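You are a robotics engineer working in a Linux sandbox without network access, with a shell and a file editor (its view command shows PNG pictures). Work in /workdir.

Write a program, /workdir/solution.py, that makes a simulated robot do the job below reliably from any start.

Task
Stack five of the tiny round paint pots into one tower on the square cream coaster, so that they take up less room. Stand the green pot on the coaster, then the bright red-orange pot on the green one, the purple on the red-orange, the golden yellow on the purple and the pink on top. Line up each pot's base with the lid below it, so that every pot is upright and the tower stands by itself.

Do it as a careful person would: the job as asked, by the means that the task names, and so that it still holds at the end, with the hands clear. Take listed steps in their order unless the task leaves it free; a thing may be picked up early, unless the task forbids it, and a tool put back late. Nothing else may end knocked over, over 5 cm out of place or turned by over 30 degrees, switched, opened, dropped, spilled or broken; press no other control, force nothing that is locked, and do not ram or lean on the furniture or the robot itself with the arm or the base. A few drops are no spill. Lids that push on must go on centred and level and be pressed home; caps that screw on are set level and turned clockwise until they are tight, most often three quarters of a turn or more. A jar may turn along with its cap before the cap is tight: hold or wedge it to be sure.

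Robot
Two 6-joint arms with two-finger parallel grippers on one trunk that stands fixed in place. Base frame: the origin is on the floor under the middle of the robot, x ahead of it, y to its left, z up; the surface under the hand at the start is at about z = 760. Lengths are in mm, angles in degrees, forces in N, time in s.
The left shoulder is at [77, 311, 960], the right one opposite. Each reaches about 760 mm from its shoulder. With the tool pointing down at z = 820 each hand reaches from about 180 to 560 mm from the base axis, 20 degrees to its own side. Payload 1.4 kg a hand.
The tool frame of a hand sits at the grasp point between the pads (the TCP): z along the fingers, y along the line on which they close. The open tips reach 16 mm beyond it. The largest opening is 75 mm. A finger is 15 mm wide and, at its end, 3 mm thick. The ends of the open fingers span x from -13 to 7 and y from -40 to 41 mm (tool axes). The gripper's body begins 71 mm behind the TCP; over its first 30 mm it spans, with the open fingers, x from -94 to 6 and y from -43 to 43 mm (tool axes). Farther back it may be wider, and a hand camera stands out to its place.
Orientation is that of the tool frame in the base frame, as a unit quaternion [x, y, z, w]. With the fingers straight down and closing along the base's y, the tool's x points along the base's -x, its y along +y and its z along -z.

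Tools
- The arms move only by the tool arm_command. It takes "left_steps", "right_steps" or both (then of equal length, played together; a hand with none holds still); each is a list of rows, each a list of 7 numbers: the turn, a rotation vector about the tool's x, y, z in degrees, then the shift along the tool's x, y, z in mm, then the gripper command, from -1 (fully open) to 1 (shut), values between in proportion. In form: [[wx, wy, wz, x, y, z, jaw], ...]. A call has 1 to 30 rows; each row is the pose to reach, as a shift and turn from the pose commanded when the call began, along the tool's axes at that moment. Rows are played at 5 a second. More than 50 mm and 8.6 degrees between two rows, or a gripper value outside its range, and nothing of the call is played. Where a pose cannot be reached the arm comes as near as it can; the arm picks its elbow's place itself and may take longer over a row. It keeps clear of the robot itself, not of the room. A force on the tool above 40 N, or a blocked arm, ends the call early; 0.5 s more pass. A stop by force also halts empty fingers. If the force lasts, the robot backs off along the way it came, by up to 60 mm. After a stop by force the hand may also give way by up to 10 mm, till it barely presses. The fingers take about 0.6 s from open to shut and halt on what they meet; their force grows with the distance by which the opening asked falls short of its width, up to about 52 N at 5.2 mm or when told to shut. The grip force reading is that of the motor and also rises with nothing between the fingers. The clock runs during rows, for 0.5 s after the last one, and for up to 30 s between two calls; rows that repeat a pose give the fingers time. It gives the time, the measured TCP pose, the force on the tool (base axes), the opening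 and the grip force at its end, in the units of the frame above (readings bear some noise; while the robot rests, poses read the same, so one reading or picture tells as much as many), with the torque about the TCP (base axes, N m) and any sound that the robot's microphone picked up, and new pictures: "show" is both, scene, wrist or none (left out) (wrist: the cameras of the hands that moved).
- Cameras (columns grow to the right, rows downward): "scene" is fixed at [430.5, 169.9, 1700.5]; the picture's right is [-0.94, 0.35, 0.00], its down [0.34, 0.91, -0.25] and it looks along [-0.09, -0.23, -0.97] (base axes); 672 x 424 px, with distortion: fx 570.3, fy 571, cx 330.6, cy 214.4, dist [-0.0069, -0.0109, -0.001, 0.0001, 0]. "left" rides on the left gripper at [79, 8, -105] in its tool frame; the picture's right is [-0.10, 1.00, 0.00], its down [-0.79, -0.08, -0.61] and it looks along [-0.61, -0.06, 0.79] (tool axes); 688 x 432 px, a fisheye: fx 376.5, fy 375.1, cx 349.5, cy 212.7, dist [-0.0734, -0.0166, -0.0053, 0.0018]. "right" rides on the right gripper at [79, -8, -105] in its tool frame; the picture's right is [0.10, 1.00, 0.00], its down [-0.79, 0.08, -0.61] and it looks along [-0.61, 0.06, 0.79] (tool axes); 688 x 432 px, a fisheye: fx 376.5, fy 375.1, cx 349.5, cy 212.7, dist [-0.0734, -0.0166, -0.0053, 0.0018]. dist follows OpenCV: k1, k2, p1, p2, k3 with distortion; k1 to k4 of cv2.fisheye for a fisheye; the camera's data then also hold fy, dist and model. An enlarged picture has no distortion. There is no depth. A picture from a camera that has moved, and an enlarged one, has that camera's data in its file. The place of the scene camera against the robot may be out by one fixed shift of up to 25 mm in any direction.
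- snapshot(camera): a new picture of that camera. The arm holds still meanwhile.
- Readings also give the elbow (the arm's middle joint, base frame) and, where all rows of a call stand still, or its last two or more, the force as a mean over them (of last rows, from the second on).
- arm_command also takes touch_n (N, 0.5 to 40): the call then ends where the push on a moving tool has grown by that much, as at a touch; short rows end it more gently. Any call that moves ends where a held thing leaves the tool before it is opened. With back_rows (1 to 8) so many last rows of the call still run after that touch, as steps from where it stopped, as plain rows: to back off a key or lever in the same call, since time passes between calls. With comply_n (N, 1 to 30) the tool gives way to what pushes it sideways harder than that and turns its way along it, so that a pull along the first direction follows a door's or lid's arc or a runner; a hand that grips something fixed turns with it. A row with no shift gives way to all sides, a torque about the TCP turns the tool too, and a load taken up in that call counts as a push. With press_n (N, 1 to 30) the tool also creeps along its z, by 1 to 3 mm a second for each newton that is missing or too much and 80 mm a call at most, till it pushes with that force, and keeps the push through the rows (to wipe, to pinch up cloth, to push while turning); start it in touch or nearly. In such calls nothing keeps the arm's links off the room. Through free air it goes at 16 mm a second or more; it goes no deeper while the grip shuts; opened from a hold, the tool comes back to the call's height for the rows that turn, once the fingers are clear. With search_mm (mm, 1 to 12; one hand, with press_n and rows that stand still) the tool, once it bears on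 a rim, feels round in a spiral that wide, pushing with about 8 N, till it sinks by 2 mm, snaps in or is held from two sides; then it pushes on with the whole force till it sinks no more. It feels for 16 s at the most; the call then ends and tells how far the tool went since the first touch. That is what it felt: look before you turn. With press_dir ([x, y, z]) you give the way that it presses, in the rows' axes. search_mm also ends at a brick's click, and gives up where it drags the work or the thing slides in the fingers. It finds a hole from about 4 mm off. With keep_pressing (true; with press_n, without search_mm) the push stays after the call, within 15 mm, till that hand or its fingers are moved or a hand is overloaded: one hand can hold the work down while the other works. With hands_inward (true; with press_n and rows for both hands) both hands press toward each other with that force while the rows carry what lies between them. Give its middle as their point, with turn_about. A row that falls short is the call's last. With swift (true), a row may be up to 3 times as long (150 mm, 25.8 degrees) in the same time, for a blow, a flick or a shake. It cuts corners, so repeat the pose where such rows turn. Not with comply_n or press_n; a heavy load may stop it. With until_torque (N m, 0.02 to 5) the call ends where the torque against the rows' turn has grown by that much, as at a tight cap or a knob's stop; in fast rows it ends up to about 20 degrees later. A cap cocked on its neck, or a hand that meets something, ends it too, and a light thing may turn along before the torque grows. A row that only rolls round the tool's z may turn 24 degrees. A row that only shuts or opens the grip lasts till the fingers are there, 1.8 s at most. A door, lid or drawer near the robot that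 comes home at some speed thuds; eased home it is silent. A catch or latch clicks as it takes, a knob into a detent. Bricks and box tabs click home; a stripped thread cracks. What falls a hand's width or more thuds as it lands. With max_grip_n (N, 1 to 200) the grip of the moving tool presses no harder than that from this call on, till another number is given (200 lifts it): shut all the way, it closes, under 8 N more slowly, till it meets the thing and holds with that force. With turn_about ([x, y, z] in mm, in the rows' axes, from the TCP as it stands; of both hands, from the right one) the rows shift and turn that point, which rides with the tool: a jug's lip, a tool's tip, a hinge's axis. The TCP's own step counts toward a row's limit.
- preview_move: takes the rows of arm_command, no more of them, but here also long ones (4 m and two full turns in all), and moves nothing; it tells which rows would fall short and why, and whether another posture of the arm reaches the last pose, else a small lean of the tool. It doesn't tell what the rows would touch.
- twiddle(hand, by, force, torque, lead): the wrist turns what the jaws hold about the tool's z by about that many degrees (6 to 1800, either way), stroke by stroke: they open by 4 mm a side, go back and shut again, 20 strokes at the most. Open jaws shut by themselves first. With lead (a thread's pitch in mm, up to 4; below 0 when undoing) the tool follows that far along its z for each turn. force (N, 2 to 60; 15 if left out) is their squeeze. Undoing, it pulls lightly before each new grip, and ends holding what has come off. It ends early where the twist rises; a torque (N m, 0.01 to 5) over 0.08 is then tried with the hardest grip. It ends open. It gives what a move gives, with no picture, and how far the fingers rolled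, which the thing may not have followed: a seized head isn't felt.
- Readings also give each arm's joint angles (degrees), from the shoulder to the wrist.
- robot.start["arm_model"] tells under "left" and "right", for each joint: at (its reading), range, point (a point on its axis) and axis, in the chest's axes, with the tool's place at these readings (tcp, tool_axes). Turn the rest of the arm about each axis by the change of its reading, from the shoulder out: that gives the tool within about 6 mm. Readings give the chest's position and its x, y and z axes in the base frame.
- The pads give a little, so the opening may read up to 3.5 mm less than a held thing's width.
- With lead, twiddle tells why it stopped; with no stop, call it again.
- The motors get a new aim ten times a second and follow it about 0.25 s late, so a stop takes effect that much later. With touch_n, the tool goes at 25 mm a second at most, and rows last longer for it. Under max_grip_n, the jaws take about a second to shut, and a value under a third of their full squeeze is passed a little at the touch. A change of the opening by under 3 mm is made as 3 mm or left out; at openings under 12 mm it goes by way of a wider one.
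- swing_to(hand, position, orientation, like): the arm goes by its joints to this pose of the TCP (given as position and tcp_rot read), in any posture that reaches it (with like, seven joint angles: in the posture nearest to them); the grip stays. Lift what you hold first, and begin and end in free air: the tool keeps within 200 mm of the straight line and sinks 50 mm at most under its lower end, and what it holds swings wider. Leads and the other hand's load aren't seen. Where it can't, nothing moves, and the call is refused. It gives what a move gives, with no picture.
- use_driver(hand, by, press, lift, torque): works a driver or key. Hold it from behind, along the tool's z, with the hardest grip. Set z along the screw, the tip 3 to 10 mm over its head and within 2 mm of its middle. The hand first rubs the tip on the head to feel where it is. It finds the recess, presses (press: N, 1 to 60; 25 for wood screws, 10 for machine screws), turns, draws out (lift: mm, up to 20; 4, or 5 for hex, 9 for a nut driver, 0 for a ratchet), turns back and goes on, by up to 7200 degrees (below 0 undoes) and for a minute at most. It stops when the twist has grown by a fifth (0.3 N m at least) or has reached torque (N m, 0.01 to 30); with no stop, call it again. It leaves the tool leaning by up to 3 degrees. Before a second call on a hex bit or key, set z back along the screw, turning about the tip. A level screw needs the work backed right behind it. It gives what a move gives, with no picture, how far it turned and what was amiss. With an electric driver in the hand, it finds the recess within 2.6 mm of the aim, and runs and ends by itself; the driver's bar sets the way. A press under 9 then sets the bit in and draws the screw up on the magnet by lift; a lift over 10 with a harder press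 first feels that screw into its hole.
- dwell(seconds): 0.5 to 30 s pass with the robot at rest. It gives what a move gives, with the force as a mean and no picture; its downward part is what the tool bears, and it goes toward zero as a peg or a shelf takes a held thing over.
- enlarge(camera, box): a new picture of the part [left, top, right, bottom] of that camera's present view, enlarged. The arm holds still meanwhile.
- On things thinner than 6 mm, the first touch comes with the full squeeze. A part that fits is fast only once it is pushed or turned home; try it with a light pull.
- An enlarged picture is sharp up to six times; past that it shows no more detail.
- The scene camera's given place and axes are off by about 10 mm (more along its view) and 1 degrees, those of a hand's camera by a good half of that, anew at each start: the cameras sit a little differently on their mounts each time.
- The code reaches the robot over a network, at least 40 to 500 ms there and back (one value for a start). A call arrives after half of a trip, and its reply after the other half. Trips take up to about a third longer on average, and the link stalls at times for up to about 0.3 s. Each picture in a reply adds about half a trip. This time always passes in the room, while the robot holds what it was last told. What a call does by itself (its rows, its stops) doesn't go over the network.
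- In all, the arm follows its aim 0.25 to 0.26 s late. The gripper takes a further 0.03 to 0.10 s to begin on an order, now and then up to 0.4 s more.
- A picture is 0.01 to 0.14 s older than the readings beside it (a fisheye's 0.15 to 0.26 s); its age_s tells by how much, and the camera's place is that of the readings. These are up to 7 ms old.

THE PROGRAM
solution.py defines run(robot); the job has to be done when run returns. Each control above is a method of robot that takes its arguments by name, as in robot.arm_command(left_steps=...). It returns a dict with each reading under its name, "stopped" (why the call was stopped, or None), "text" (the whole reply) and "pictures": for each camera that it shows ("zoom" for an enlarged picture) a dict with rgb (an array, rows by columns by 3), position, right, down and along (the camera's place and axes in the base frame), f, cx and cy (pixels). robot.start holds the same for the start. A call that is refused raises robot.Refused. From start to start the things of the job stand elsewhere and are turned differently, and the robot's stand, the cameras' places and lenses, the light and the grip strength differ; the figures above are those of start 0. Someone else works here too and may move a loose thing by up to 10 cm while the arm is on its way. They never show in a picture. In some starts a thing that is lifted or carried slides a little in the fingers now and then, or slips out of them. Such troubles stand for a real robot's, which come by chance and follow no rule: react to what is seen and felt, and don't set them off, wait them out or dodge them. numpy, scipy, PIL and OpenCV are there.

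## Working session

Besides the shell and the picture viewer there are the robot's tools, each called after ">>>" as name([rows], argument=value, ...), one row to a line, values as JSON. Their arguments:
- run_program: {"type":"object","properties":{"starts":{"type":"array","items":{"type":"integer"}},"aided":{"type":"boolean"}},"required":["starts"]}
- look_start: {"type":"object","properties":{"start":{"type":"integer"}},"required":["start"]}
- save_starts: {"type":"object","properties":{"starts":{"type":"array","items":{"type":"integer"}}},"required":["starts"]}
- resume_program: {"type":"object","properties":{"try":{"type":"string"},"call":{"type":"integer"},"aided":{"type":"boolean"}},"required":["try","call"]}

Start 0 reads:
time_s: 0.0
left_position: [264.9, 456.5, 1007.4]
left_tcp_rot: [-0.003, 1.0, 0.006, -0.001]
left_wrist_force: [-0.6, 0.8, 0.1]
left_moment: [-0.02, -0.04, 0.01]
left_grip_width: 75.1
left_grasp_force: 0.1
left_joint angles: [-31.9, 4.8, 0.0, 93.4, 81.6, 90.6, -31.6]
left_elbow: [95.8, 322.0, 1223.0]
right_position: [370.1, -135.5, 934.5]
right_tcp_rot: [-0.001, 1.0, 0.004, 0.001]
right_wrist_force: [-0.5, 0.2, -0.4]
right_moment: [0.0, -0.03, 0.0]
right_grip_width: 75.1
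right_grasp_force: 0.1
right_joint angles: [24.7, 26.5, 0.0, 82.1, 71.1, 89.6, 24.6]
right_elbow: [185.2, -242.0, 1196.0]
chest position: [0.0, -0.0, 960.0]
chest axes: [[1.0, 0.0, 0.0], [0.0, 1.0, 0.0], [0.0, 0.0, 1.0]]
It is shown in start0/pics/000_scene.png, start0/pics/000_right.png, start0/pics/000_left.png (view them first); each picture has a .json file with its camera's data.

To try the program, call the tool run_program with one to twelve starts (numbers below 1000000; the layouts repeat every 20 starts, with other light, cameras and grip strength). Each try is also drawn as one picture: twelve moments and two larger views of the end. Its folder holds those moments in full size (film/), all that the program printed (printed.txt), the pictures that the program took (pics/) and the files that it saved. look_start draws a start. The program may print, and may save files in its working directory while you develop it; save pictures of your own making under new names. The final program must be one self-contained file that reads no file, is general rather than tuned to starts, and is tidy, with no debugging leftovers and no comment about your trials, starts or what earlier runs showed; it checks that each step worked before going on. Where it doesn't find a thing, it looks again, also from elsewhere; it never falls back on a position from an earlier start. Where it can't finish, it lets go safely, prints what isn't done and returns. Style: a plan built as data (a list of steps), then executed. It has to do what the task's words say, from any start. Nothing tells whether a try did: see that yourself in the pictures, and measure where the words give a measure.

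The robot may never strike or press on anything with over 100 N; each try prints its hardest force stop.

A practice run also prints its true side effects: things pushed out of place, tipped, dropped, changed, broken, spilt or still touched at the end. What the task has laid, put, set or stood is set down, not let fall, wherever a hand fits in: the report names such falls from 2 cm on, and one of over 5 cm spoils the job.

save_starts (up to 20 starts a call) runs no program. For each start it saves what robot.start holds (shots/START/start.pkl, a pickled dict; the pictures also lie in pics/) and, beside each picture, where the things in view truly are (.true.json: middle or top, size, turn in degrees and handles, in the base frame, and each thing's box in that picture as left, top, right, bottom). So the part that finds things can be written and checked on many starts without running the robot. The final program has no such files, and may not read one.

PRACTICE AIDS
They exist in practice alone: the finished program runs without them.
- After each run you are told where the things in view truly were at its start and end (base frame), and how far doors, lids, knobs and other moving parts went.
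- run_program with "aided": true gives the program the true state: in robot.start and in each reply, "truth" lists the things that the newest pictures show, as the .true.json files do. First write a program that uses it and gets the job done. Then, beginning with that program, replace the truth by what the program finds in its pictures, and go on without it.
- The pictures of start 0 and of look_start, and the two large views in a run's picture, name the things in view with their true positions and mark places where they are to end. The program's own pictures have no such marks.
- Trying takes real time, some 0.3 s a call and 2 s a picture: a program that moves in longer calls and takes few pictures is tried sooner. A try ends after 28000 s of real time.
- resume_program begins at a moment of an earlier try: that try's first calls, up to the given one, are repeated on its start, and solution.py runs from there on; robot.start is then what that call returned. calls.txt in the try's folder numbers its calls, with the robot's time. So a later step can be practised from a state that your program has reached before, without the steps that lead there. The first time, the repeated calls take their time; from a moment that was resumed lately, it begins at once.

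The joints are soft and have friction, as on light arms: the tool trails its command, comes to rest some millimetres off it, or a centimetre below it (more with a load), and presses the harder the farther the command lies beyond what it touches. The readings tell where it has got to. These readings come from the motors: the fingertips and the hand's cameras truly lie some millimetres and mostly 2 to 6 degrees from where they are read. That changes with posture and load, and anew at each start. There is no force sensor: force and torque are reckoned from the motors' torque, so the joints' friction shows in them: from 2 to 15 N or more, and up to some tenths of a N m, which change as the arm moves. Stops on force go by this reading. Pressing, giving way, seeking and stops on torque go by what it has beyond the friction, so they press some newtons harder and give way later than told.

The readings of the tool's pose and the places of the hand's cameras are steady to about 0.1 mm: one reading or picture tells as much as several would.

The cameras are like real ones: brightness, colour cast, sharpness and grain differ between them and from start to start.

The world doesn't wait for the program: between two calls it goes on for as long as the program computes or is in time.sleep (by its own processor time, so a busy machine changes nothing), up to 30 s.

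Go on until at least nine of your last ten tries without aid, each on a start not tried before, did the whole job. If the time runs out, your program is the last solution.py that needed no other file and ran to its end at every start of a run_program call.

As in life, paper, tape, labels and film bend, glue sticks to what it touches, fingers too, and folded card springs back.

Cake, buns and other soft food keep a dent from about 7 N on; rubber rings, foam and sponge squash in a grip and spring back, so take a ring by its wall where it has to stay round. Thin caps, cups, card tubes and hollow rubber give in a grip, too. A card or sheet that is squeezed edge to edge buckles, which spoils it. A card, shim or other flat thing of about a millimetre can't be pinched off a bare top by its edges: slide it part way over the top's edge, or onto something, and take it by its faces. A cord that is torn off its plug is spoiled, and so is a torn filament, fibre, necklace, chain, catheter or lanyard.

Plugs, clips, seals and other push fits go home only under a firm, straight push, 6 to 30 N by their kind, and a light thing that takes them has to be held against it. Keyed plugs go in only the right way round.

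```bash
cd /workdir && ls -laR . | head -50 && for f in start0/pics/*.json; do echo $f; cat $f; echo; done; nproc; python3 -V; python3 -c "import cv2, numpy, scipy; print(cv2.__version__, numpy.__version__, scipy.__version__)"
```

```text
.:
total 16
drwxr-xr-x  4 agent agent 4096 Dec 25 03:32 .
drwxr-xr-x 22 root  root  4096 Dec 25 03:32 ..
drwxr-xr-x  2 agent agent 4096 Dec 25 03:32 pics
drwxr-xr-x  3 agent agent 4096 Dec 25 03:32 start0

./pics:
total 8
drwxr-xr-x 2 agent agent 4096 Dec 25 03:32 .
drwxr-xr-x 4 agent agent 4096 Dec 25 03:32 ..

./start0:
total 12
drwxr-xr-x 3 agent agent 4096 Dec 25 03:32 .
drwxr-xr-x 4 agent agent 4096 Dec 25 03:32 ..
drwxr-xr-x 2 agent agent 4096 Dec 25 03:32 pics

./start0/pics:
total 1540
drwxr-xr-x 2 agent agent   4096 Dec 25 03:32 .
drwxr-xr-x 3 agent agent   4096 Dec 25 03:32 ..
-rw-r--r-- 1 agent agent    275 Jan  1  1970 000_left.json
-rw-r--r-- 1 agent agent 454293 Jan  1  1970 000_left.png
-rw-r--r-- 1 agent agent    274 Jan  1  1970 000_right.json
-rw-r--r-- 1 agent agent 558639 Jan  1  1970 000_right.png
-rw-r--r-- 1 agent agent    272 Jan  1  1970 000_scene.json
-rw-r--r-- 1 agent agent 540306 Jan  1  1970 000_scene.png
start0/pics/000_left.json
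{"position": [184.9, 463.4, 1111.8], "right": [0.0921, 0.9957, 0.0114], "down": [0.7878, -0.0798, 0.6107], "along": [0.6089, -0.0472, -0.7918], "f": 376.5, "cx": 349.5, "cy": 212.7, "fy": 375.1, "dist": [-0.0734, -0.0166, -0.0053, 0.0018], "model": "fisheye", "age_s": 0.206}
start0/pics/000_right.json
{"position": [290.8, -144.5, 1039.0], "right": [-0.0995, 0.995, 0.0081], "down": [0.7852, 0.0735, 0.6149], "along": [0.6113, 0.0675, -0.7885], "f": 376.5, "cx": 349.5, "cy": 212.7, "fy": 375.1, "dist": [-0.0734, -0.0166, -0.0053, 0.0018], "model": "fisheye", "age_s": 0.187}
start0/pics/000_scene.json
{"position": [430.5, 169.9, 1700.5], "right": [-0.937, 0.3492, 0.0], "down": [0.3384, 0.908, -0.2469], "along": [-0.0862, -0.2313, -0.969], "f": 570.3, "cx": 330.6, "cy": 214.4, "fy": 571.0, "dist": [-0.0069, -0.0109, -0.001, 0.0001, 0], "model": "radial", "age_s": 0.082}
2
Python 3.13.15
4.12.0 2.3.5 1.16.1
```

View /workdir/start0/pics/000_scene.png

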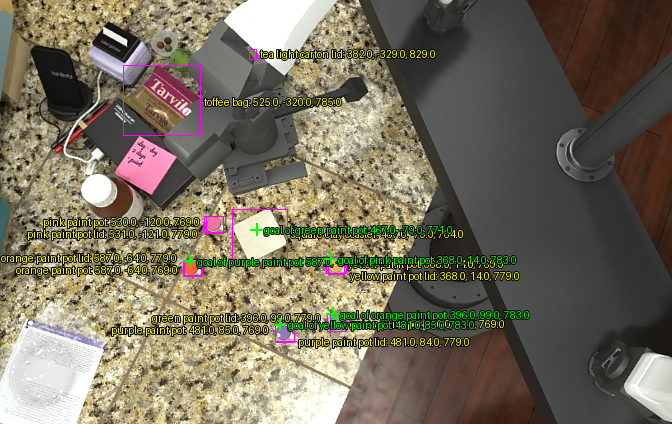

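View /workdir/start0/pics/000_right.png

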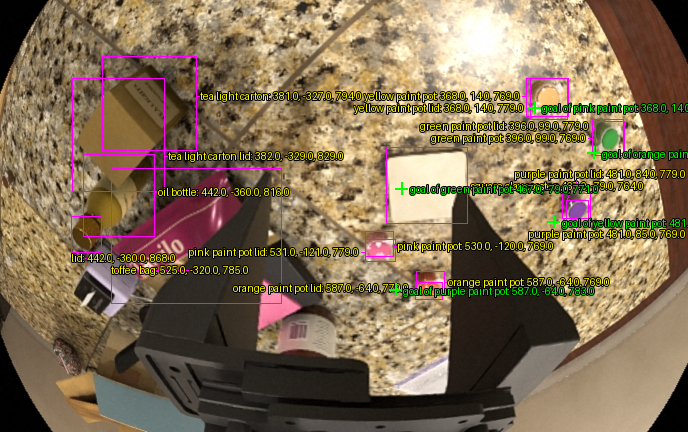

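View /workdir/start0/pics/000_left.png

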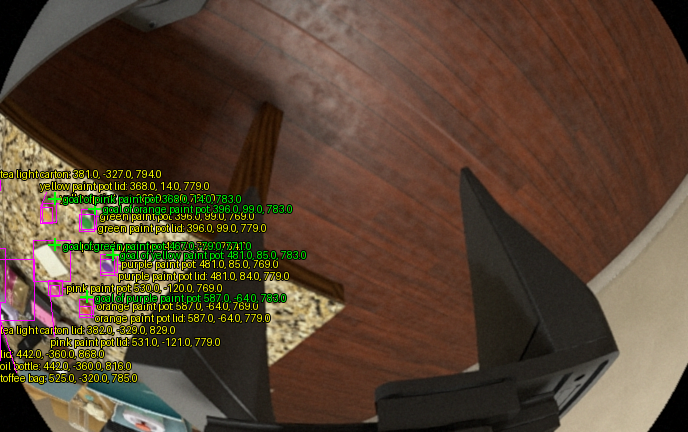

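>>> save_starts(starts=[0,1,2,3,4,5,6,7,8,9,10,11,12,13,14,15,16,17,18,19])

```text
shots/0: start.pkl, pics/000_scene.true.json, pics/000_right.true.json, pics/000_left.true.json
shots/1: start.pkl, pics/000_scene.true.json, pics/000_right.true.json, pics/000_left.true.json
shots/2: start.pkl, pics/000_scene.true.json, pics/000_right.true.json, pics/000_left.true.json
shots/3: start.pkl, pics/000_scene.true.json, pics/000_right.true.json, pics/000_left.true.json
shots/4: start.pkl, pics/000_scene.true.json, pics/000_right.true.json, pics/000_left.true.json
shots/5: start.pkl, pics/000_scene.true.json, pics/000_right.true.json, pics/000_left.true.json
shots/6: start.pkl, pics/000_scene.true.json, pics/000_right.true.json, pics/000_left.true.json
shots/7: start.pkl, pics/000_scene.true.json, pics/000_right.true.json, pics/000_left.true.json
shots/8: start.pkl, pics/000_scene.true.json, pics/000_right.true.json, pics/000_left.true.json
shots/9: start.pkl, pics/000_scene.true.json, pics/000_right.true.json, pics/000_left.true.json
shots/10: start.pkl, pics/000_scene.true.json, pics/000_right.true.json, pics/000_left.true.json
shots/11: start.pkl, pics/000_scene.true.json, pics/000_right.true.json, pics/000_left.true.json
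shots/12: start.pkl, pics/000_scene.true.json, pics/000_right.true.json, pics/000_left.true.json
shots/13: start.pkl, pics/000_scene.true.json, pics/000_right.true.json, pics/000_left.true.json
shots/14: start.pkl, pics/000_scene.true.json, pics/000_right.true.json, pics/000_left.true.json
shots/15: start.pkl, pics/000_scene.true.json, pics/000_right.true.json, pics/000_left.true.json
shots/16: start.pkl, pics/000_scene.true.json, pics/000_right.true.json, pics/000_left.true.json
shots/17: start.pkl, pics/000_scene.true.json, pics/000_right.true.json, pics/000_left.true.json
shots/18: start.pkl, pics/000_scene.true.json, pics/000_right.true.json, pics/000_left.true.json
shots/19: start.pkl, pics/000_scene.true.json, pics/000_right.true.json, pics/000_left.true.json
```

```bash
cd /workdir && ls -R shots/0 && cat shots/0/pics/000_scene.true.json && python3 -c "
import pickle
s=pickle.load(open('shots/0/start.pkl','rb'))
for k,v in s.items():
    if k=='pictures':
        for c,p in v.items():
            print(c,{kk:(vv if kk!='rgb' else vv.shape) for kk,vv in p.items()})
    else: print(k,':',v)
"
```

```text
shots/0:
pics
start.pkl

shots/0/pics:
000_left.json
000_left.png
000_left.true.json
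000_right.json
000_right.png
000_right.true.json
000_scene.json
000_scene.png
000_scene.true.json
{"time_s": 0.0, "things": [{"name": "green paint pot", "centre": [396.0, 99.0, 769.0], "size": [24.0, 24.0, 18.0], "yaw": 135.0, "tilt": 0, "foot_top_z": [760.0, 777.0], "box": [330, 314, 346, 331]}, {"name": "square clay coaster", "centre": [467.0, -79.0, 764.0], "size": [70.0, 70.0, 8.0], "yaw": -83.0, "tilt": 0, "foot_top_z": [760.0, 768.0], "box": [232, 209, 287, 262]}, {"name": "orange paint pot", "centre": [587.0, -64.0, 769.0], "size": [24.0, 24.0, 18.0], "yaw": 135.0, "tilt": 0, "foot_top_z": [760.0, 777.0], "box": [184, 260, 201, 275]}, {"name": "purple paint pot", "centre": [481.0, 85.0, 769.0], "size": [24.0, 24.0, 18.0], "yaw": 135.0, "tilt": 0, "foot_top_z": [760.0, 777.0], "box": [275, 324, 294, 342]}, {"name": "yellow paint pot", "centre": [368.0, 14.0, 769.0], "size": [24.0, 24.0, 18.0], "yaw": 135.0, "tilt": 0, "foot_top_z": [760.0, 777.0], "box": [328, 257, 344, 274]}, {"name": "pink paint pot", "centre": [530.0, -120.0, 769.0], "size": [24.0, 24.0, 18.0], "yaw": 135.0, "tilt": 0, "foot_top_z": [760.0, 777.0], "box": [206, 216, 223, 233]}, {"name": "yellow paint pot lid", "centre": [368.0, 14.0, 779.0], "handles": [[379.0, 3.0, 779.0]], "moves": "turns", "axis": [-0.71, -0.71, 0.0], "pivot": [355.0, 27.0, 778.0], "now": -0.0, "shut_open": [0.0, 150.0], "box": [326, 257, 346, 273]}, {"name": "tea light carton lid", "centre": [382.0, -329.0, 829.0], "handles": [[400.0, -354.0, 829.0]], "moves": "turns", "axis": [-0.82, -0.57, 0.0], "pivot": [364.0, -302.0, 829.0], "now": -0.0, "shut_open": [0.0, 170.0], "box": [249, 49, 256, 59]}, {"name": "pink paint pot lid", "centre": [531.0, -121.0, 779.0], "handles": [[541.0, -131.0, 779.0]], "moves": "turns", "axis": [-0.71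, -0.71, 0.0], "pivot": [518.0, -108.0, 778.0], "now": -0.0, "shut_open": [0.0, 150.0], "box": [204, 216, 225, 232]}, {"name": "tea light carton", "centre": [381.0, -327.0, 794.0], "size": [60.0, 60.0, 68.0], "yaw": 125.0, "tilt": 0, "foot_top_z": [760.0, 828.0]}, {"name": "lid", "centre": [442.0, -360.0, 868.0], "size": [24.0, 24.0, 16.0], "yaw": 135.0, "tilt": 0, "foot_top_z": [860.0, 876.0]}, {"name": "oil bottle", "centre": [442.0, -360.0, 816.0], "size": [40.0, 40.0, 113.0], "yaw": 135.0, "tilt": 0, "foot_top_z": [760.0, 873.0]}, {"name": "toffee bag", "centre": [525.0, -320.0, 785.0], "size": [200.0, 88.0, 49.0], "yaw": 120.0, "tilt": 0, "foot_top_z": [760.0, 809.0], "box": [123, 65, 200, 135]}, {"name": "orange paint pot lid", "centre": [587.0, -64.0, 779.0], "handles": [[598.0, -75.0, 779.0]], "moves": "turns", "axis": [-0.71, -0.71, 0.0], "pivot": [575.0, -51.0, 778.0], "now": -0.0, "shut_open": [0.0, 150.0], "box": [183, 260, 202, 276]}, {"name": "green paint pot lid", "centre": [396.0, 99.0, 779.0], "handles": [[407.0, 88.0, 779.0]], "moves": "turns", "axis": [-0.71, -0.71, 0.0], "pivot": [384.0, 111.0, 778.0], "now": -0.0, "shut_open": [0.0, 150.0], "box": [327, 314, 345, 331]}, {"name": "purple paint pot lid", "centre": [481.0, 84.0, 779.0], "handles": [[492.0, 74.0, 779.0]], "moves": "turns", "axis": [-0.71, -0.71, 0.0], "pivot": [468.0, 97.0, 778.0], "now": -0.0, "shut_open": [0.0, 150.0], "box": [275, 324, 294, 341]}]}stopped : None
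text : time_s: 0.0
left_position: [264.9, 456.5, 1007.4]
left_tcp_rot: [-0.003, 1.0, 0.006, -0.001]
left_wrist_force: [-0.6, 0.8, 0.1]
left_moment: [-0.02, -0.04, 0.01]
left_grip_width: 75.1
left_grasp_force: 0.1
left_joint angles: [-31.9, 4.8, 0.0, 93.4, 81.6, 90.6, -31.6]
left_elbow: [95.8, 322.0, 1223.0]
right_position: [370.1, -135.5, 934.5]
right_tcp_rot: [-0.001, 1.0, 0.004, 0.001]
right_wrist_force: [-0.5, 0.2, -0.4]
right_moment: [0.0, -0.03, 0.0]
right_grip_width: 75.1
right_grasp_force: 0.1
right_joint angles: [24.7, 26.5, 0.0, 82.1, 71.1, 89.6, 24.6]
right_elbow: [185.2, -242.0, 1196.0]
chest position: [0.0, -0.0, 960.0]
chest axes: [[1.0, 0.0, 0.0], [0.0, 1.0, 0.0], [0.0, 0.0, 1.0]]
time_s : 0.0
left_position : [264.9, 456.5, 1007.4]
left_tcp_rot : [-0.003, 1.0, 0.006, -0.001]
left_wrist_force : [-0.6, 0.8, 0.1]
left_moment : [-0.02, -0.04, 0.01]
left_grip_width : 75.1
left_grasp_force : 0.1
left_joint angles : [-31.9, 4.8, 0.0, 93.4, 81.6, 90.6, -31.6]
left_elbow : [95.8, 322.0, 1223.0]
right_position : [370.1, -135.5, 934.5]
right_tcp_rot : [-0.001, 1.0, 0.004, 0.001]
right_wrist_force : [-0.5, 0.2, -0.4]
right_moment : [0.0, -0.03, 0.0]
right_grip_width : 75.1
right_grasp_force : 0.1
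right_joint angles : [24.7, 26.5, 0.0, 82.1, 71.1, 89.6, 24.6]
right_elbow : [185.2, -242.0, 1196.0]
chest position : [0.0, -0.0, 960.0]
chest axes : [[1.0, 0.0, 0.0], [0.0, 1.0, 0.0], [0.0, 0.0, 1.0]]
scene {'position': array([ 430.5,  169.9, 1700.5]), 'right': array([-0.937 ,  0.3492,  0.    ]), 'down': array([ 0.3384,  0.908 , -0.2469]), 'along': array([-0.0862, -0.2313, -0.969 ]), 'f': 570.3, 'cx': 330.6, 'cy': 214.4, 'fy': 571.0, 'dist': array([-0.0069, -0.0109, -0.001 ,  0.0001,  0.    ]), 'model': 'radial', 'age_s': 0.082, 'rgb': (424, 672, 3)}
right {'position': array([ 290.8, -144.5, 1039. ]), 'right': array([-0.0995,  0.995 ,  0.0081]), 'down': array([0.7852, 0.0735, 0.6149]), 'along': array([ 0.6113,  0.0675, -0.7885]), 'f': 376.5, 'cx': 349.5, 'cy': 212.7, 'fy': 375.1, 'dist': array([-0.0734, -0.0166, -0.0053,  0.0018]), 'model': 'fisheye', 'age_s': 0.187, 'rgb': (432, 688, 3)}
left {'position': array([ 184.9,  463.4, 1111.8]), 'right': array([0.0921, 0.9957, 0.0114]), 'down': array([ 0.7878, -0.0798,  0.6107]), 'along': array([ 0.6089, -0.0472, -0.7918]), 'f': 376.5, 'cx': 349.5, 'cy': 212.7, 'fy': 375.1, 'dist': array([-0.0734, -0.0166, -0.0053,  0.0018]), 'model': 'fisheye', 'age_s': 0.206, 'rgb': (432, 688, 3)}
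arm_model : {'left': {'at': [-31.86, 4.76, 0.0, 93.42, 81.55, 90.62, -31.55], 'range': [[-148.0, 173.0], [-88.0, 118.0], [0.0, 0.0], [2.0, 175.0], [-88.0, 88.0], [2.0, 178.0], [-118.0, 118.0]], 'point': [[60.0, 300.0, -40.9], [77.0, 310.5, 0.0], [77.0, 310.5, 0.0], [95.6, 322.1, 263.1], [308.9, 454.6, 287.6], [342.7, 475.7, 213.8], [309.1, 455.2, 178.3]], 'axis': [[0.0, 0.0, -1.0], [-0.5278, 0.8494, 0.0], [0.0, 0.0, 0.0], [-0.5278, 0.8494, 0.0], [-0.5278, 0.8494, 0.0], [0.8494, 0.5278, 0.0045], [0.0018, -0.0116, 0.9999]], 'slides': [False, False, False, False, False, False, False], 'tcp': [264.8, 456.5, 47.4], 'tool_axes': [[-1.0, -0.0054, 0.0018], [-0.0054, 0.9999, 0.0116], [-0.0018, 0.0116, -0.9999]]}, 'right': {'at': [24.74, 26.5, 0.0, 82.12, 71.08, 89.61, 24.62], 'range': [[-148.0, 173.0], [-88.0, 118.0], [0.0, 0.0], [2.0, 175.0], [-88.0, 88.0], [2.0, 178.0], [-118.0, 118.0]], 'point': [[60.0, -300.0, -40.9], [78.2, -291.6, 0.0], [78.2, -291.6, 0.0], [185.2, -242.3, 236.3], [413.4, -137.1, 214.9], [449.6, -120.5, 141.1], [413.8, -136.7, 105.6]], 'axis': [[0.0, 0.0, 1.0], [-0.4185, 0.9082, 0.0], [0.0, 0.0, 0.0], [-0.4185, 0.9082, 0.0], [-0.4185, 0.9082, 0.0], [-0.9082, -0.4185, -0.0051], [0.0017, 0.0083, -1.0]], 'slides': [False, False, False, False, False, False, False], 'tcp': [370.1, -135.7, -25.5], 'tool_axes': [[-1.0, -0.0021, -0.0018], [-0.0021, 1.0, 0.0083], [0.0017, 0.0083, -1.0]]}}
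```

```bash
cd /workdir && mkdir -p tmp && python3 -c "
import pickle,cv2,numpy as np
for cam in ['scene','right','left']:
  for g in range(4):
    ims=[]
    for i in range(g*6,min(20,g*6+6)):
        s=pickle.load(open(f'shots/{i}/start.pkl','rb'))
        im=s['pictures'][cam]['rgb'][:,:,::-1].copy()
        cv2.putText(im,str(i),(5,25),0,1,(0,255,255),2)
        ims.append(im)
    while len(ims)<6: ims.append(ims[0]*0)
    cv2.imwrite(f'tmp/m_{cam}_{g}.png',np.vstack([np.hstack(ims[j:j+2]) for j in (0,2,4)]))
"
```

```text
(no output)
```

View /workdir/tmp/m_scene_0.png

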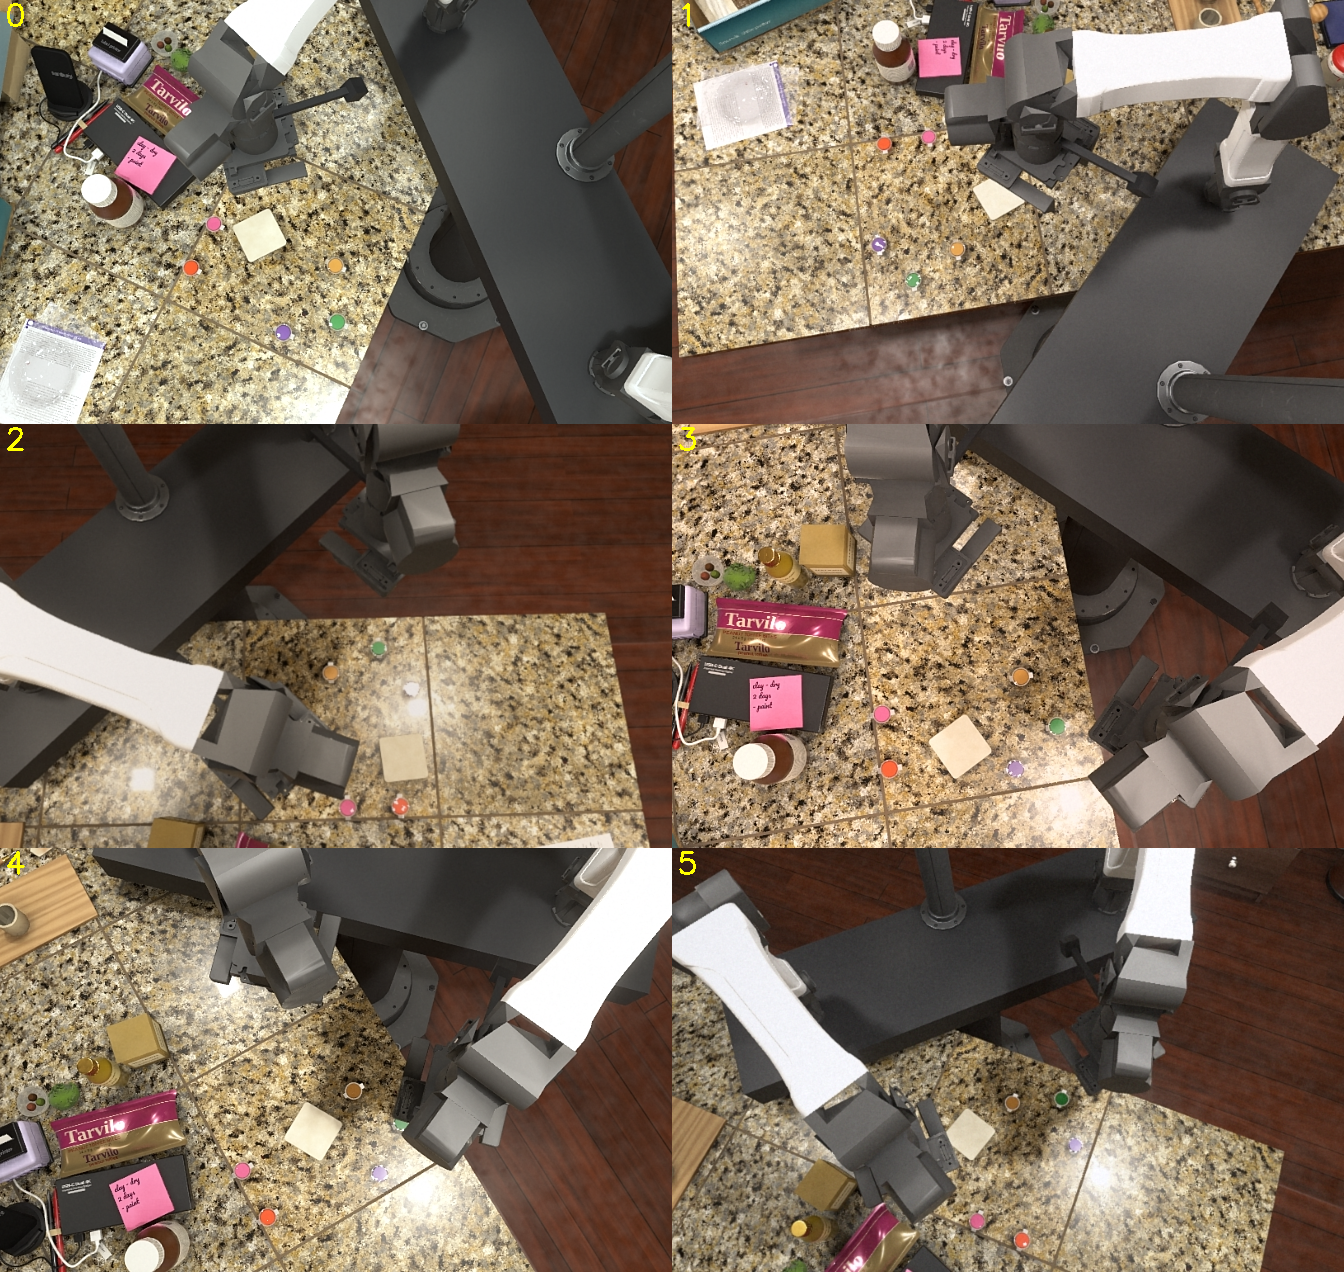

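View /workdir/tmp/m_scene_1.png

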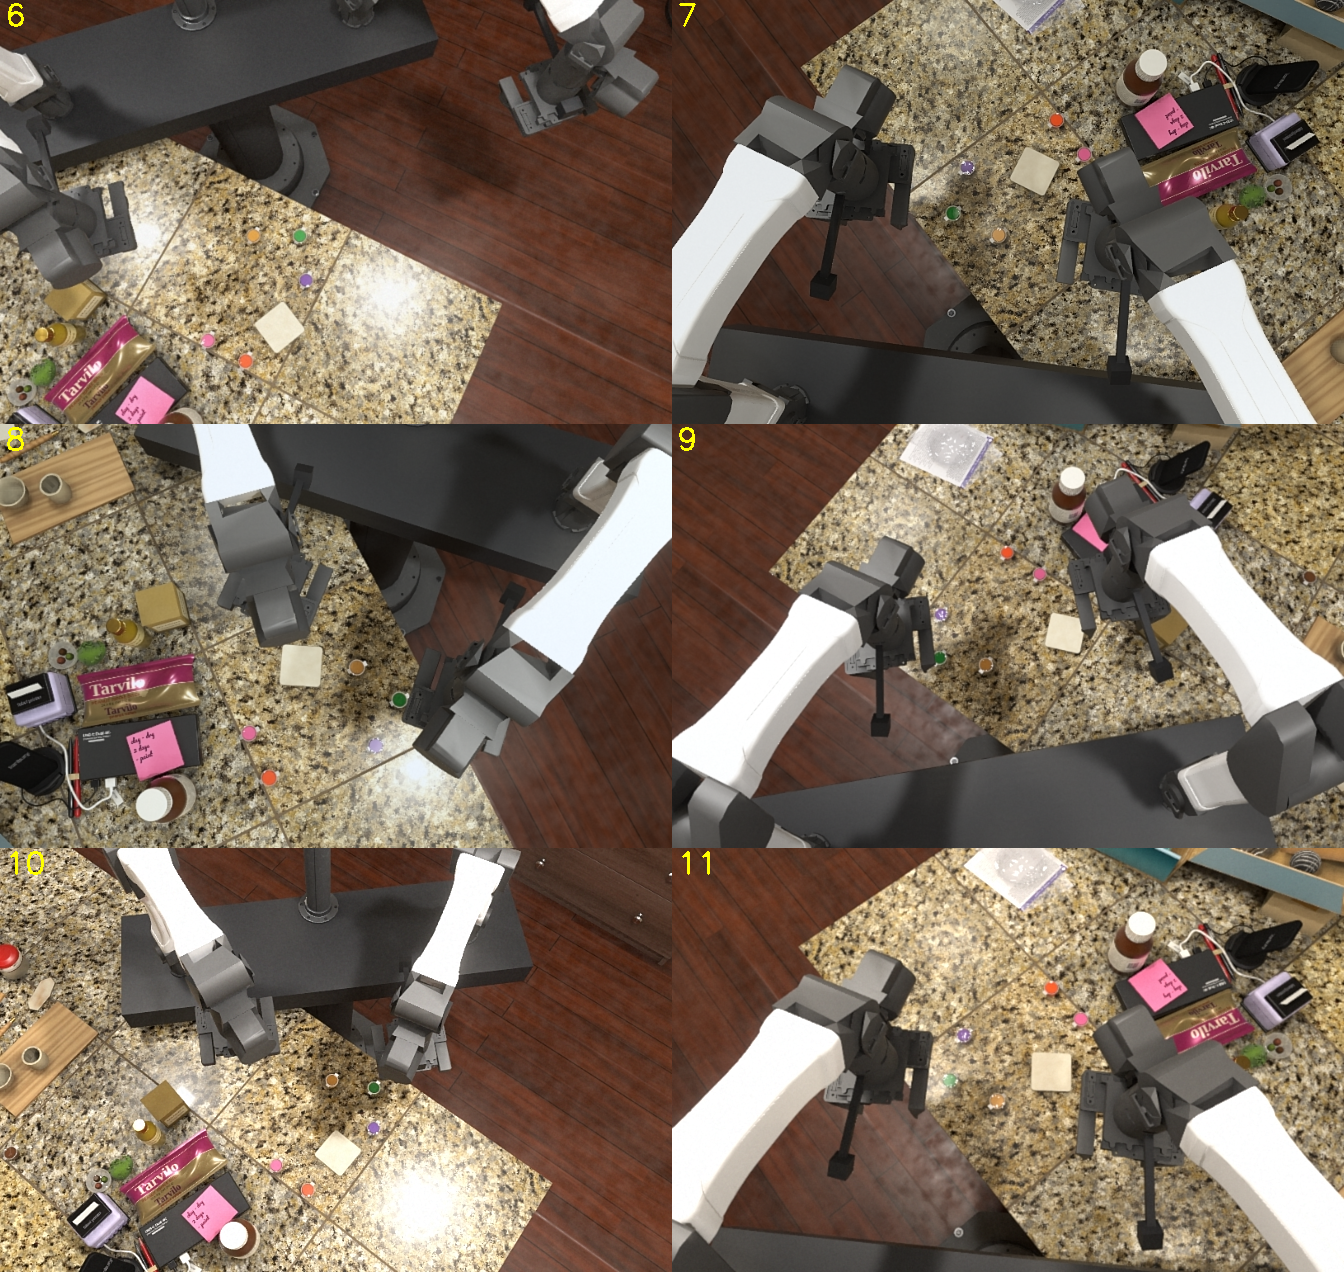

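View /workdir/tmp/m_scene_2.png

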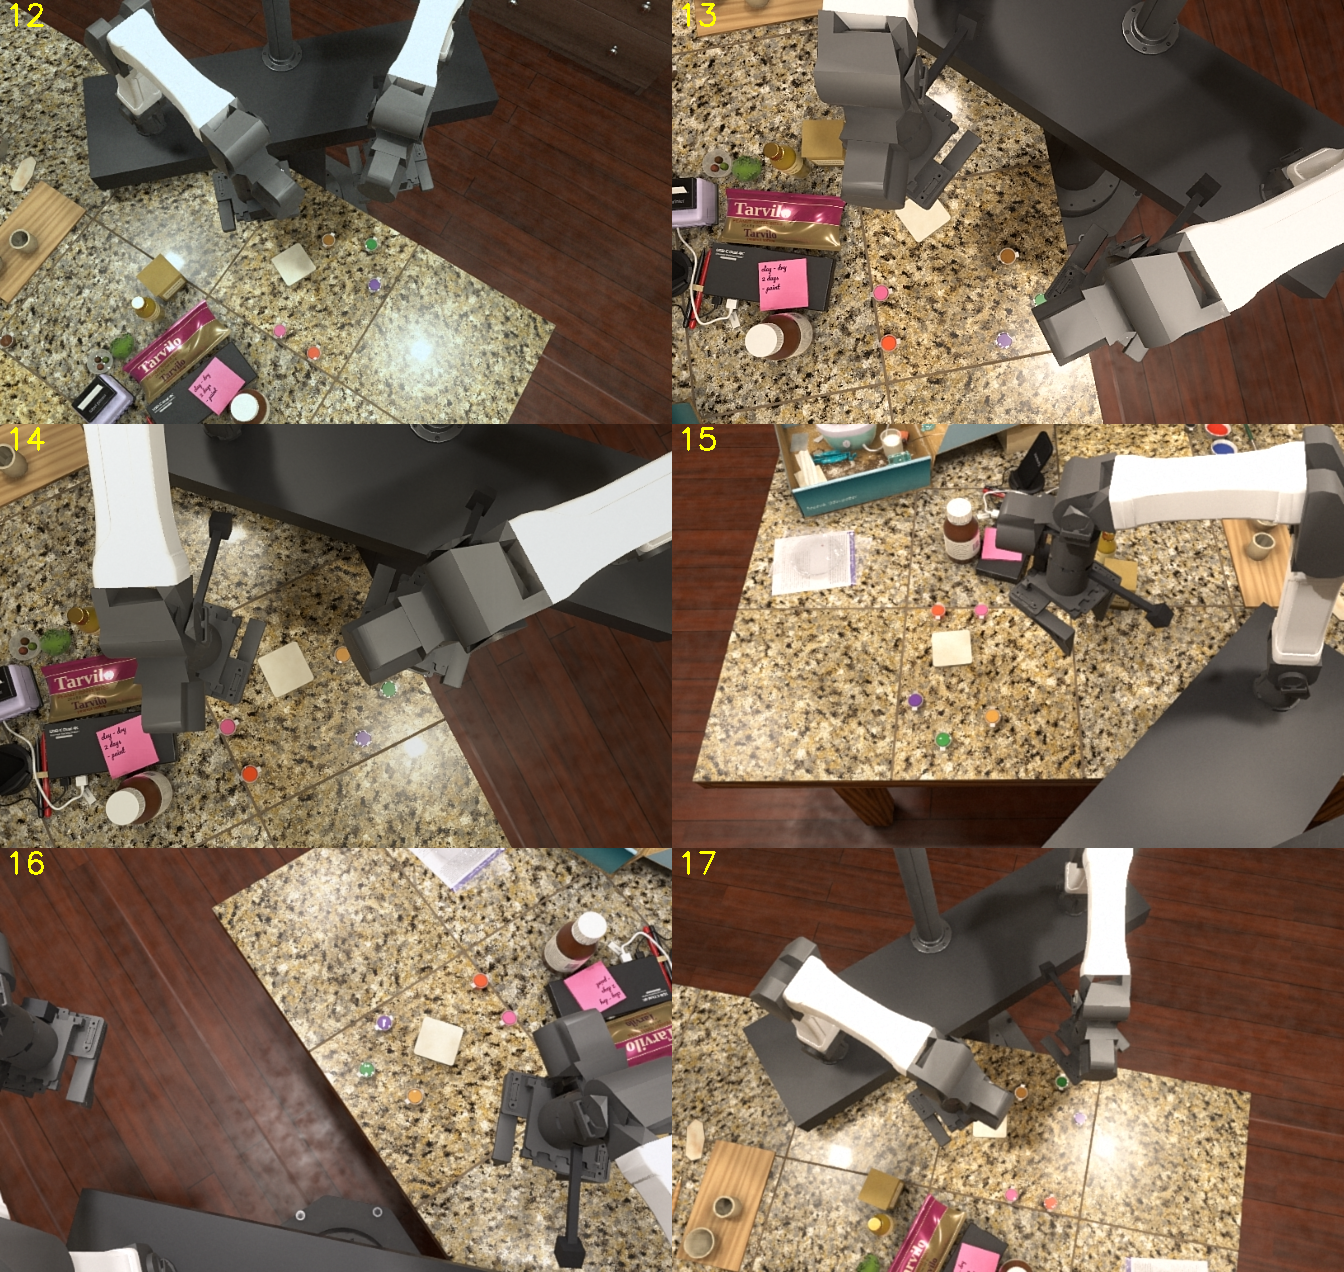

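```bash
cd /workdir && python3 -c "
import pickle,json,numpy as np
for i in range(20):
    s=pickle.load(open(f'shots/{i}/start.pkl','rb'))
    T={}
    for c in ['scene','left','right']:
        for t in json.load(open(f'shots/{i}/pics/000_{c}.true.json'))['things']:
            T.setdefault(t['name'],t)
    print(i,'L',s['left_position'],'R',s['right_position'],'chest',s['chest position'],'cam',s['scene']['position'] if 'scene' in s else s['pictures']['scene']['position'])
    print('   ',' | '.join(f\"{n.split()[0]} {t['centre'][0]:.0f},{t['centre'][1]:.0f},{t['centre'][2]:.0f} y{t['yaw']:.0f} s{t['size'][0]:.0f}x{t['size'][2]:.0f}\" for n,t in sorted(T.items()) if ('paint' in n or 'coaster' in n) and 'size' in t))
    print('    other:',[n for n in T if 'paint' not in n and 'coaster' not in n])
"
```

```text
0 L [264.9, 456.5, 1007.4] R [370.1, -135.5, 934.5] chest [0.0, -0.0, 960.0] cam [ 430.5  169.9 1700.5]
    green 396,99,769 y135 s24x18 | orange 587,-64,769 y135 s24x18 | pink 530,-120,769 y135 s24x18 | purple 481,85,769 y135 s24x18 | square 467,-79,764 y-83 s70x8 | yellow 368,14,769 y135 s24x18
    other: ['tea light carton lid', 'tea light carton', 'lid', 'oil bottle', 'toffee bag']
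1 L [266.3, 454.5, 1012.1] R [255.0, -98.5, 1015.4] chest [-0.2, -0.1, 960.1] cam [ 206.8  135.6 1727.5]
    green 396,99,769 y135 s24x18 | orange 587,-64,769 y135 s24x18 | pink 530,-120,769 y135 s24x18 | purple 481,85,769 y135 s24x18 | square 368,-107,764 y66 s70x8 | yellow 368,14,769 y135 s24x18
    other: ['tea light carton lid', 'tea light carton', 'lid', 'oil bottle', 'toffee bag']
2 L [307.4, 129.5, 1011.2] R [370.4, -135.5, 934.0] chest [-0.1, -0.0, 960.1] cam [ 492.4 -126.8 1589.1]
    green 396,99,769 y135 s24x18 | orange 587,-64,769 y135 s24x18 | pink 530,-120,769 y135 s24x18 | purple 481,85,769 y135 s24x18 | square 543,-4,764 y50 s70x8 | yellow 368,14,769 y135 s24x18
    other: ['tea light carton lid', 'tea light carton', 'lid', 'oil bottle', 'toffee bag']
3 L [338.7, 206.6, 980.7] R [311.6, -118.1, 961.8] chest [-0.1, -0.1, 960.1] cam [ 486.4   79.5 1608.3]
    green 431,134,769 y135 s24x18 | orange 622,-28,769 y135 s24x18 | pink 566,-85,769 y135 s24x18 | purple 516,120,769 y135 s24x18 | square 537,35,764 y-108 s70x8 | yellow 403,49,769 y135 s24x18
    other: ['tea light carton lid', 'tea light carton', 'lid', 'oil bottle', 'toffee bag']
4 L [358.6, 164.0, 934.0] R [261.3, -74.8, 996.4] chest [0.1, -0.0, 960.1] cam [ 515.7   38.2 1607.5]
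    green 431,134,769 y135 s24x18 | orange 622,-28,769 y135 s24x18 | pink 566,-85,769 y135 s24x18 | purple 516,120,769 y135 s24x18 | square 479,4,764 y-106 s70x8 | yellow 403,49,769 y135 s24x18
    other: ['tea light carton lid', 'tea light carton', 'lid', 'oil bottle', 'toffee bag']
5 L [315.9, 103.5, 934.9] R [339.2, -203.0, 934.1] chest [-0.1, 0.1, 960.0] cam [ 536.5 -113.9 1591.5]
    green 361,64,769 y135 s24x18 | orange 552,-99,769 y135 s24x18 | pink 495,-156,769 y135 s24x18 | purple 445,49,769 y135 s24x18 | square 351,-114,764 y29 s70x8 | yellow 332,-21,769 y135 s24x18
    other: ['tea light carton lid', 'lid', 'tea light carton', 'oil bottle', 'toffee bag']
6 L [339.9, 507.1, 935.8] R [334.3, -209.5, 989.2] chest [0.1, -0.0, 960.0] cam [ 601.5   77.7 1709.2]
    green 431,64,769 y135 s24x18 | orange 622,-99,769 y135 s24x18 | pink 566,-156,769 y135 s24x18 | purple 516,49,769 y135 s24x18 | square 583,-24,764 y21 s70x8 | yellow 403,-21,769 y135 s24x18
    other: ['tea light carton lid', 'lid', 'tea light carton', 'oil bottle', 'toffee bag', 'sticky note pad']
7 L [349.0, 185.4, 965.5] R [306.7, -130.2, 979.5] chest [-0.0, -0.0, 959.9] cam [ 301.4   14.  1613.1]
    green 396,99,769 y135 s24x18 | orange 587,-64,769 y135 s24x18 | pink 530,-120,769 y135 s24x18 | purple 481,85,769 y135 s24x18 | square 491,-36,764 y70 s70x8 | yellow 368,14,769 y135 s24x18
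    other: ['tea light carton lid', 'tea light carton', 'lid', 'oil bottle', 'toffee bag']
8 L [388.4, 191.1, 933.4] R [321.6, -83.0, 934.5] chest [-0.1, -0.0, 959.9] cam [ 510.8   50.2 1616.1]
    green 431,134,769 y135 s24x18 | orange 622,-28,769 y135 s24x18 | pink 566,-85,769 y135 s24x18 | purple 516,120,769 y135 s24x18 | square 430,-42,764 y15 s70x8 | yellow 403,49,769 y135 s24x18
    other: ['tea light carton lid', 'tea light carton', 'lid', 'oil bottle', 'toffee bag']
9 L [315.4, 107.8, 934.7] R [322.3, -226.8, 959.3] chest [-0.0, -0.0, 960.1] cam [ 185.3  -39.2 1635.3]
    green 361,64,769 y135 s24x18 | orange 552,-99,769 y135 s24x18 | pink 495,-156,769 y135 s24x18 | purple 445,49,769 y135 s24x18 | square 371,-185,764 y68 s70x8 | yellow 332,-21,769 y135 s24x18
    other: ['tea light carton lid', 'lid', 'tea light carton', 'oil bottle', 'toffee bag', 'sticky note pad']
10 L [316.8, 104.8, 934.9] R [284.3, -174.1, 1011.8] chest [-0.1, -0.0, 960.1] cam [ 716.5  -89.2 1891.4]
    green 361,64,769 y135 s24x18 | orange 552,-99,769 y135 s24x18 | pink 495,-156,769 y135 s24x18 | purple 445,49,769 y135 s24x18 | square 484,-30,764 y-137 s70x8 | yellow 332,-21,769 y135 s24x18
    other: ['tea light carton lid', 'lid', 'tea light carton', 'oil bottle', 'toffee bag']
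11 L [341.8, 195.9, 933.8] R [306.7, -123.2, 954.8] chest [0.1, -0.1, 960.0] cam [ 220.3   17.5 1603. ]
    green 431,134,769 y135 s24x18 | orange 622,-28,769 y135 s24x18 | pink 566,-85,769 y135 s24x18 | purple 516,120,769 y135 s24x18 | square 467,-40,764 y93 s70x8 | yellow 403,49,769 y135 s24x18
    other: ['tea light carton lid', 'tea light carton', 'lid', 'oil bottle', 'toffee bag']
12 L [312.2, 116.7, 999.4] R [314.1, -109.6, 990.7] chest [0.1, 0.1, 960.1] cam [ 730.   -66.5 1904.6]
    green 396,99,769 y135 s24x18 | orange 587,-64,769 y135 s24x18 | pink 530,-120,769 y135 s24x18 | purple 481,85,769 y135 s24x18 | square 400,-67,764 y111 s70x8 | yellow 368,14,769 y135 s24x18
    other: ['tea light carton lid', 'tea light carton', 'lid', 'oil bottle', 'toffee bag']
13 L [303.6, 140.4, 992.0] R [301.6, -138.5, 1000.0] chest [0.1, -0.1, 960.0] cam [ 408.6   27.6 1637.4]
    green 396,99,769 y135 s24x18 | orange 587,-64,769 y135 s24x18 | pink 530,-120,769 y135 s24x18 | purple 481,85,769 y135 s24x18 | square 389,-141,764 y161 s70x8 | yellow 368,14,769 y135 s24x18
    other: ['tea light carton lid', 'lid', 'tea light carton', 'oil bottle', 'toffee bag']
14 L [265.1, 61.9, 983.1] R [351.8, -178.5, 933.9] chest [-0.0, -0.1, 959.9] cam [ 409.6  -12.7 1620.5]
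    green 361,64,769 y135 s24x18 | orange 552,-99,769 y135 s24x18 | pink 495,-156,769 y135 s24x18 | purple 445,49,769 y135 s24x18 | square 382,-100,764 y135 s70x8 | yellow 332,-21,769 y135 s24x18
    other: ['tea light carton lid', 'lid', 'tea light carton', 'oil bottle', 'toffee bag']
15 L [326.9, 521.6, 957.5] R [311.5, -120.1, 959.2] chest [-0.0, 0.1, 959.8] cam [  86.8  275.4 1655.3]
    green 396,99,769 y135 s24x18 | orange 587,-64,769 y135 s24x18 | pink 530,-120,769 y135 s24x18 | purple 481,85,769 y135 s24x18 | square 516,-31,764 y140 s70x8 | yellow 368,14,769 y135 s24x18
    other: ['tea light carton lid', 'tea light carton', 'lid', 'oil bottle', 'toffee bag']
16 L [271.8, 447.4, 984.0] R [299.8, -145.5, 996.6] chest [0.1, 0.0, 960.0] cam [ 212.1   90.4 1699.3]
    green 431,64,769 y135 s24x18 | orange 622,-99,769 y135 s24x18 | pink 566,-156,769 y135 s24x18 | purple 516,49,769 y135 s24x18 | square 506,-47,764 y-98 s70x8 | yellow 403,-21,769 y135 s24x18
    other: ['tea light carton lid', 'tea light carton', 'lid', 'oil bottle', 'toffee bag']
17 L [320.9, 85.5, 934.9] R [292.5, -160.2, 989.9] chest [0.1, -0.2, 959.9] cam [ 568.5 -208.5 1937.3]
    green 361,64,769 y135 s24x18 | orange 552,-99,769 y135 s24x18 | pink 495,-156,769 y135 s24x18 | purple 445,49,769 y135 s24x18 | square 344,-107,764 y-125 s70x8 | yellow 332,-21,769 y135 s24x18
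    other: ['tea light carton lid', 'lid', 'tea light carton', 'oil bottle', 'toffee bag']
18 L [291.8, 162.2, 978.1] R [320.1, -95.6, 935.1] chest [0.1, 0.1, 960.0] cam [ 602.9  -62.8 1567.3]
    green 396,99,769 y135 s24x18 | orange 587,-64,769 y135 s24x18 | pink 530,-120,769 y135 s24x18 | purple 481,85,769 y135 s24x18 | square 527,23,764 y-33 s70x8 | yellow 368,14,769 y135 s24x18
    other: ['tea light carton lid', 'tea light carton', 'lid', 'oil bottle', 'toffee bag']
19 L [263.1, 459.6, 1015.1] R [256.1, -91.8, 1013.4] chest [-0.2, -0.0, 960.0] cam [ 451.2  330.2 1669.5]
    green 396,99,769 y135 s24x18 | orange 587,-64,769 y135 s24x18 | pink 530,-120,769 y135 s24x18 | purple 481,85,769 y135 s24x18 | square 435,-47,764 y-128 s70x8 | yellow 368,14,769 y135 s24x18
    other: ['tea light carton lid', 'tea light carton', 'lid', 'oil bottle', 'toffee bag']
```

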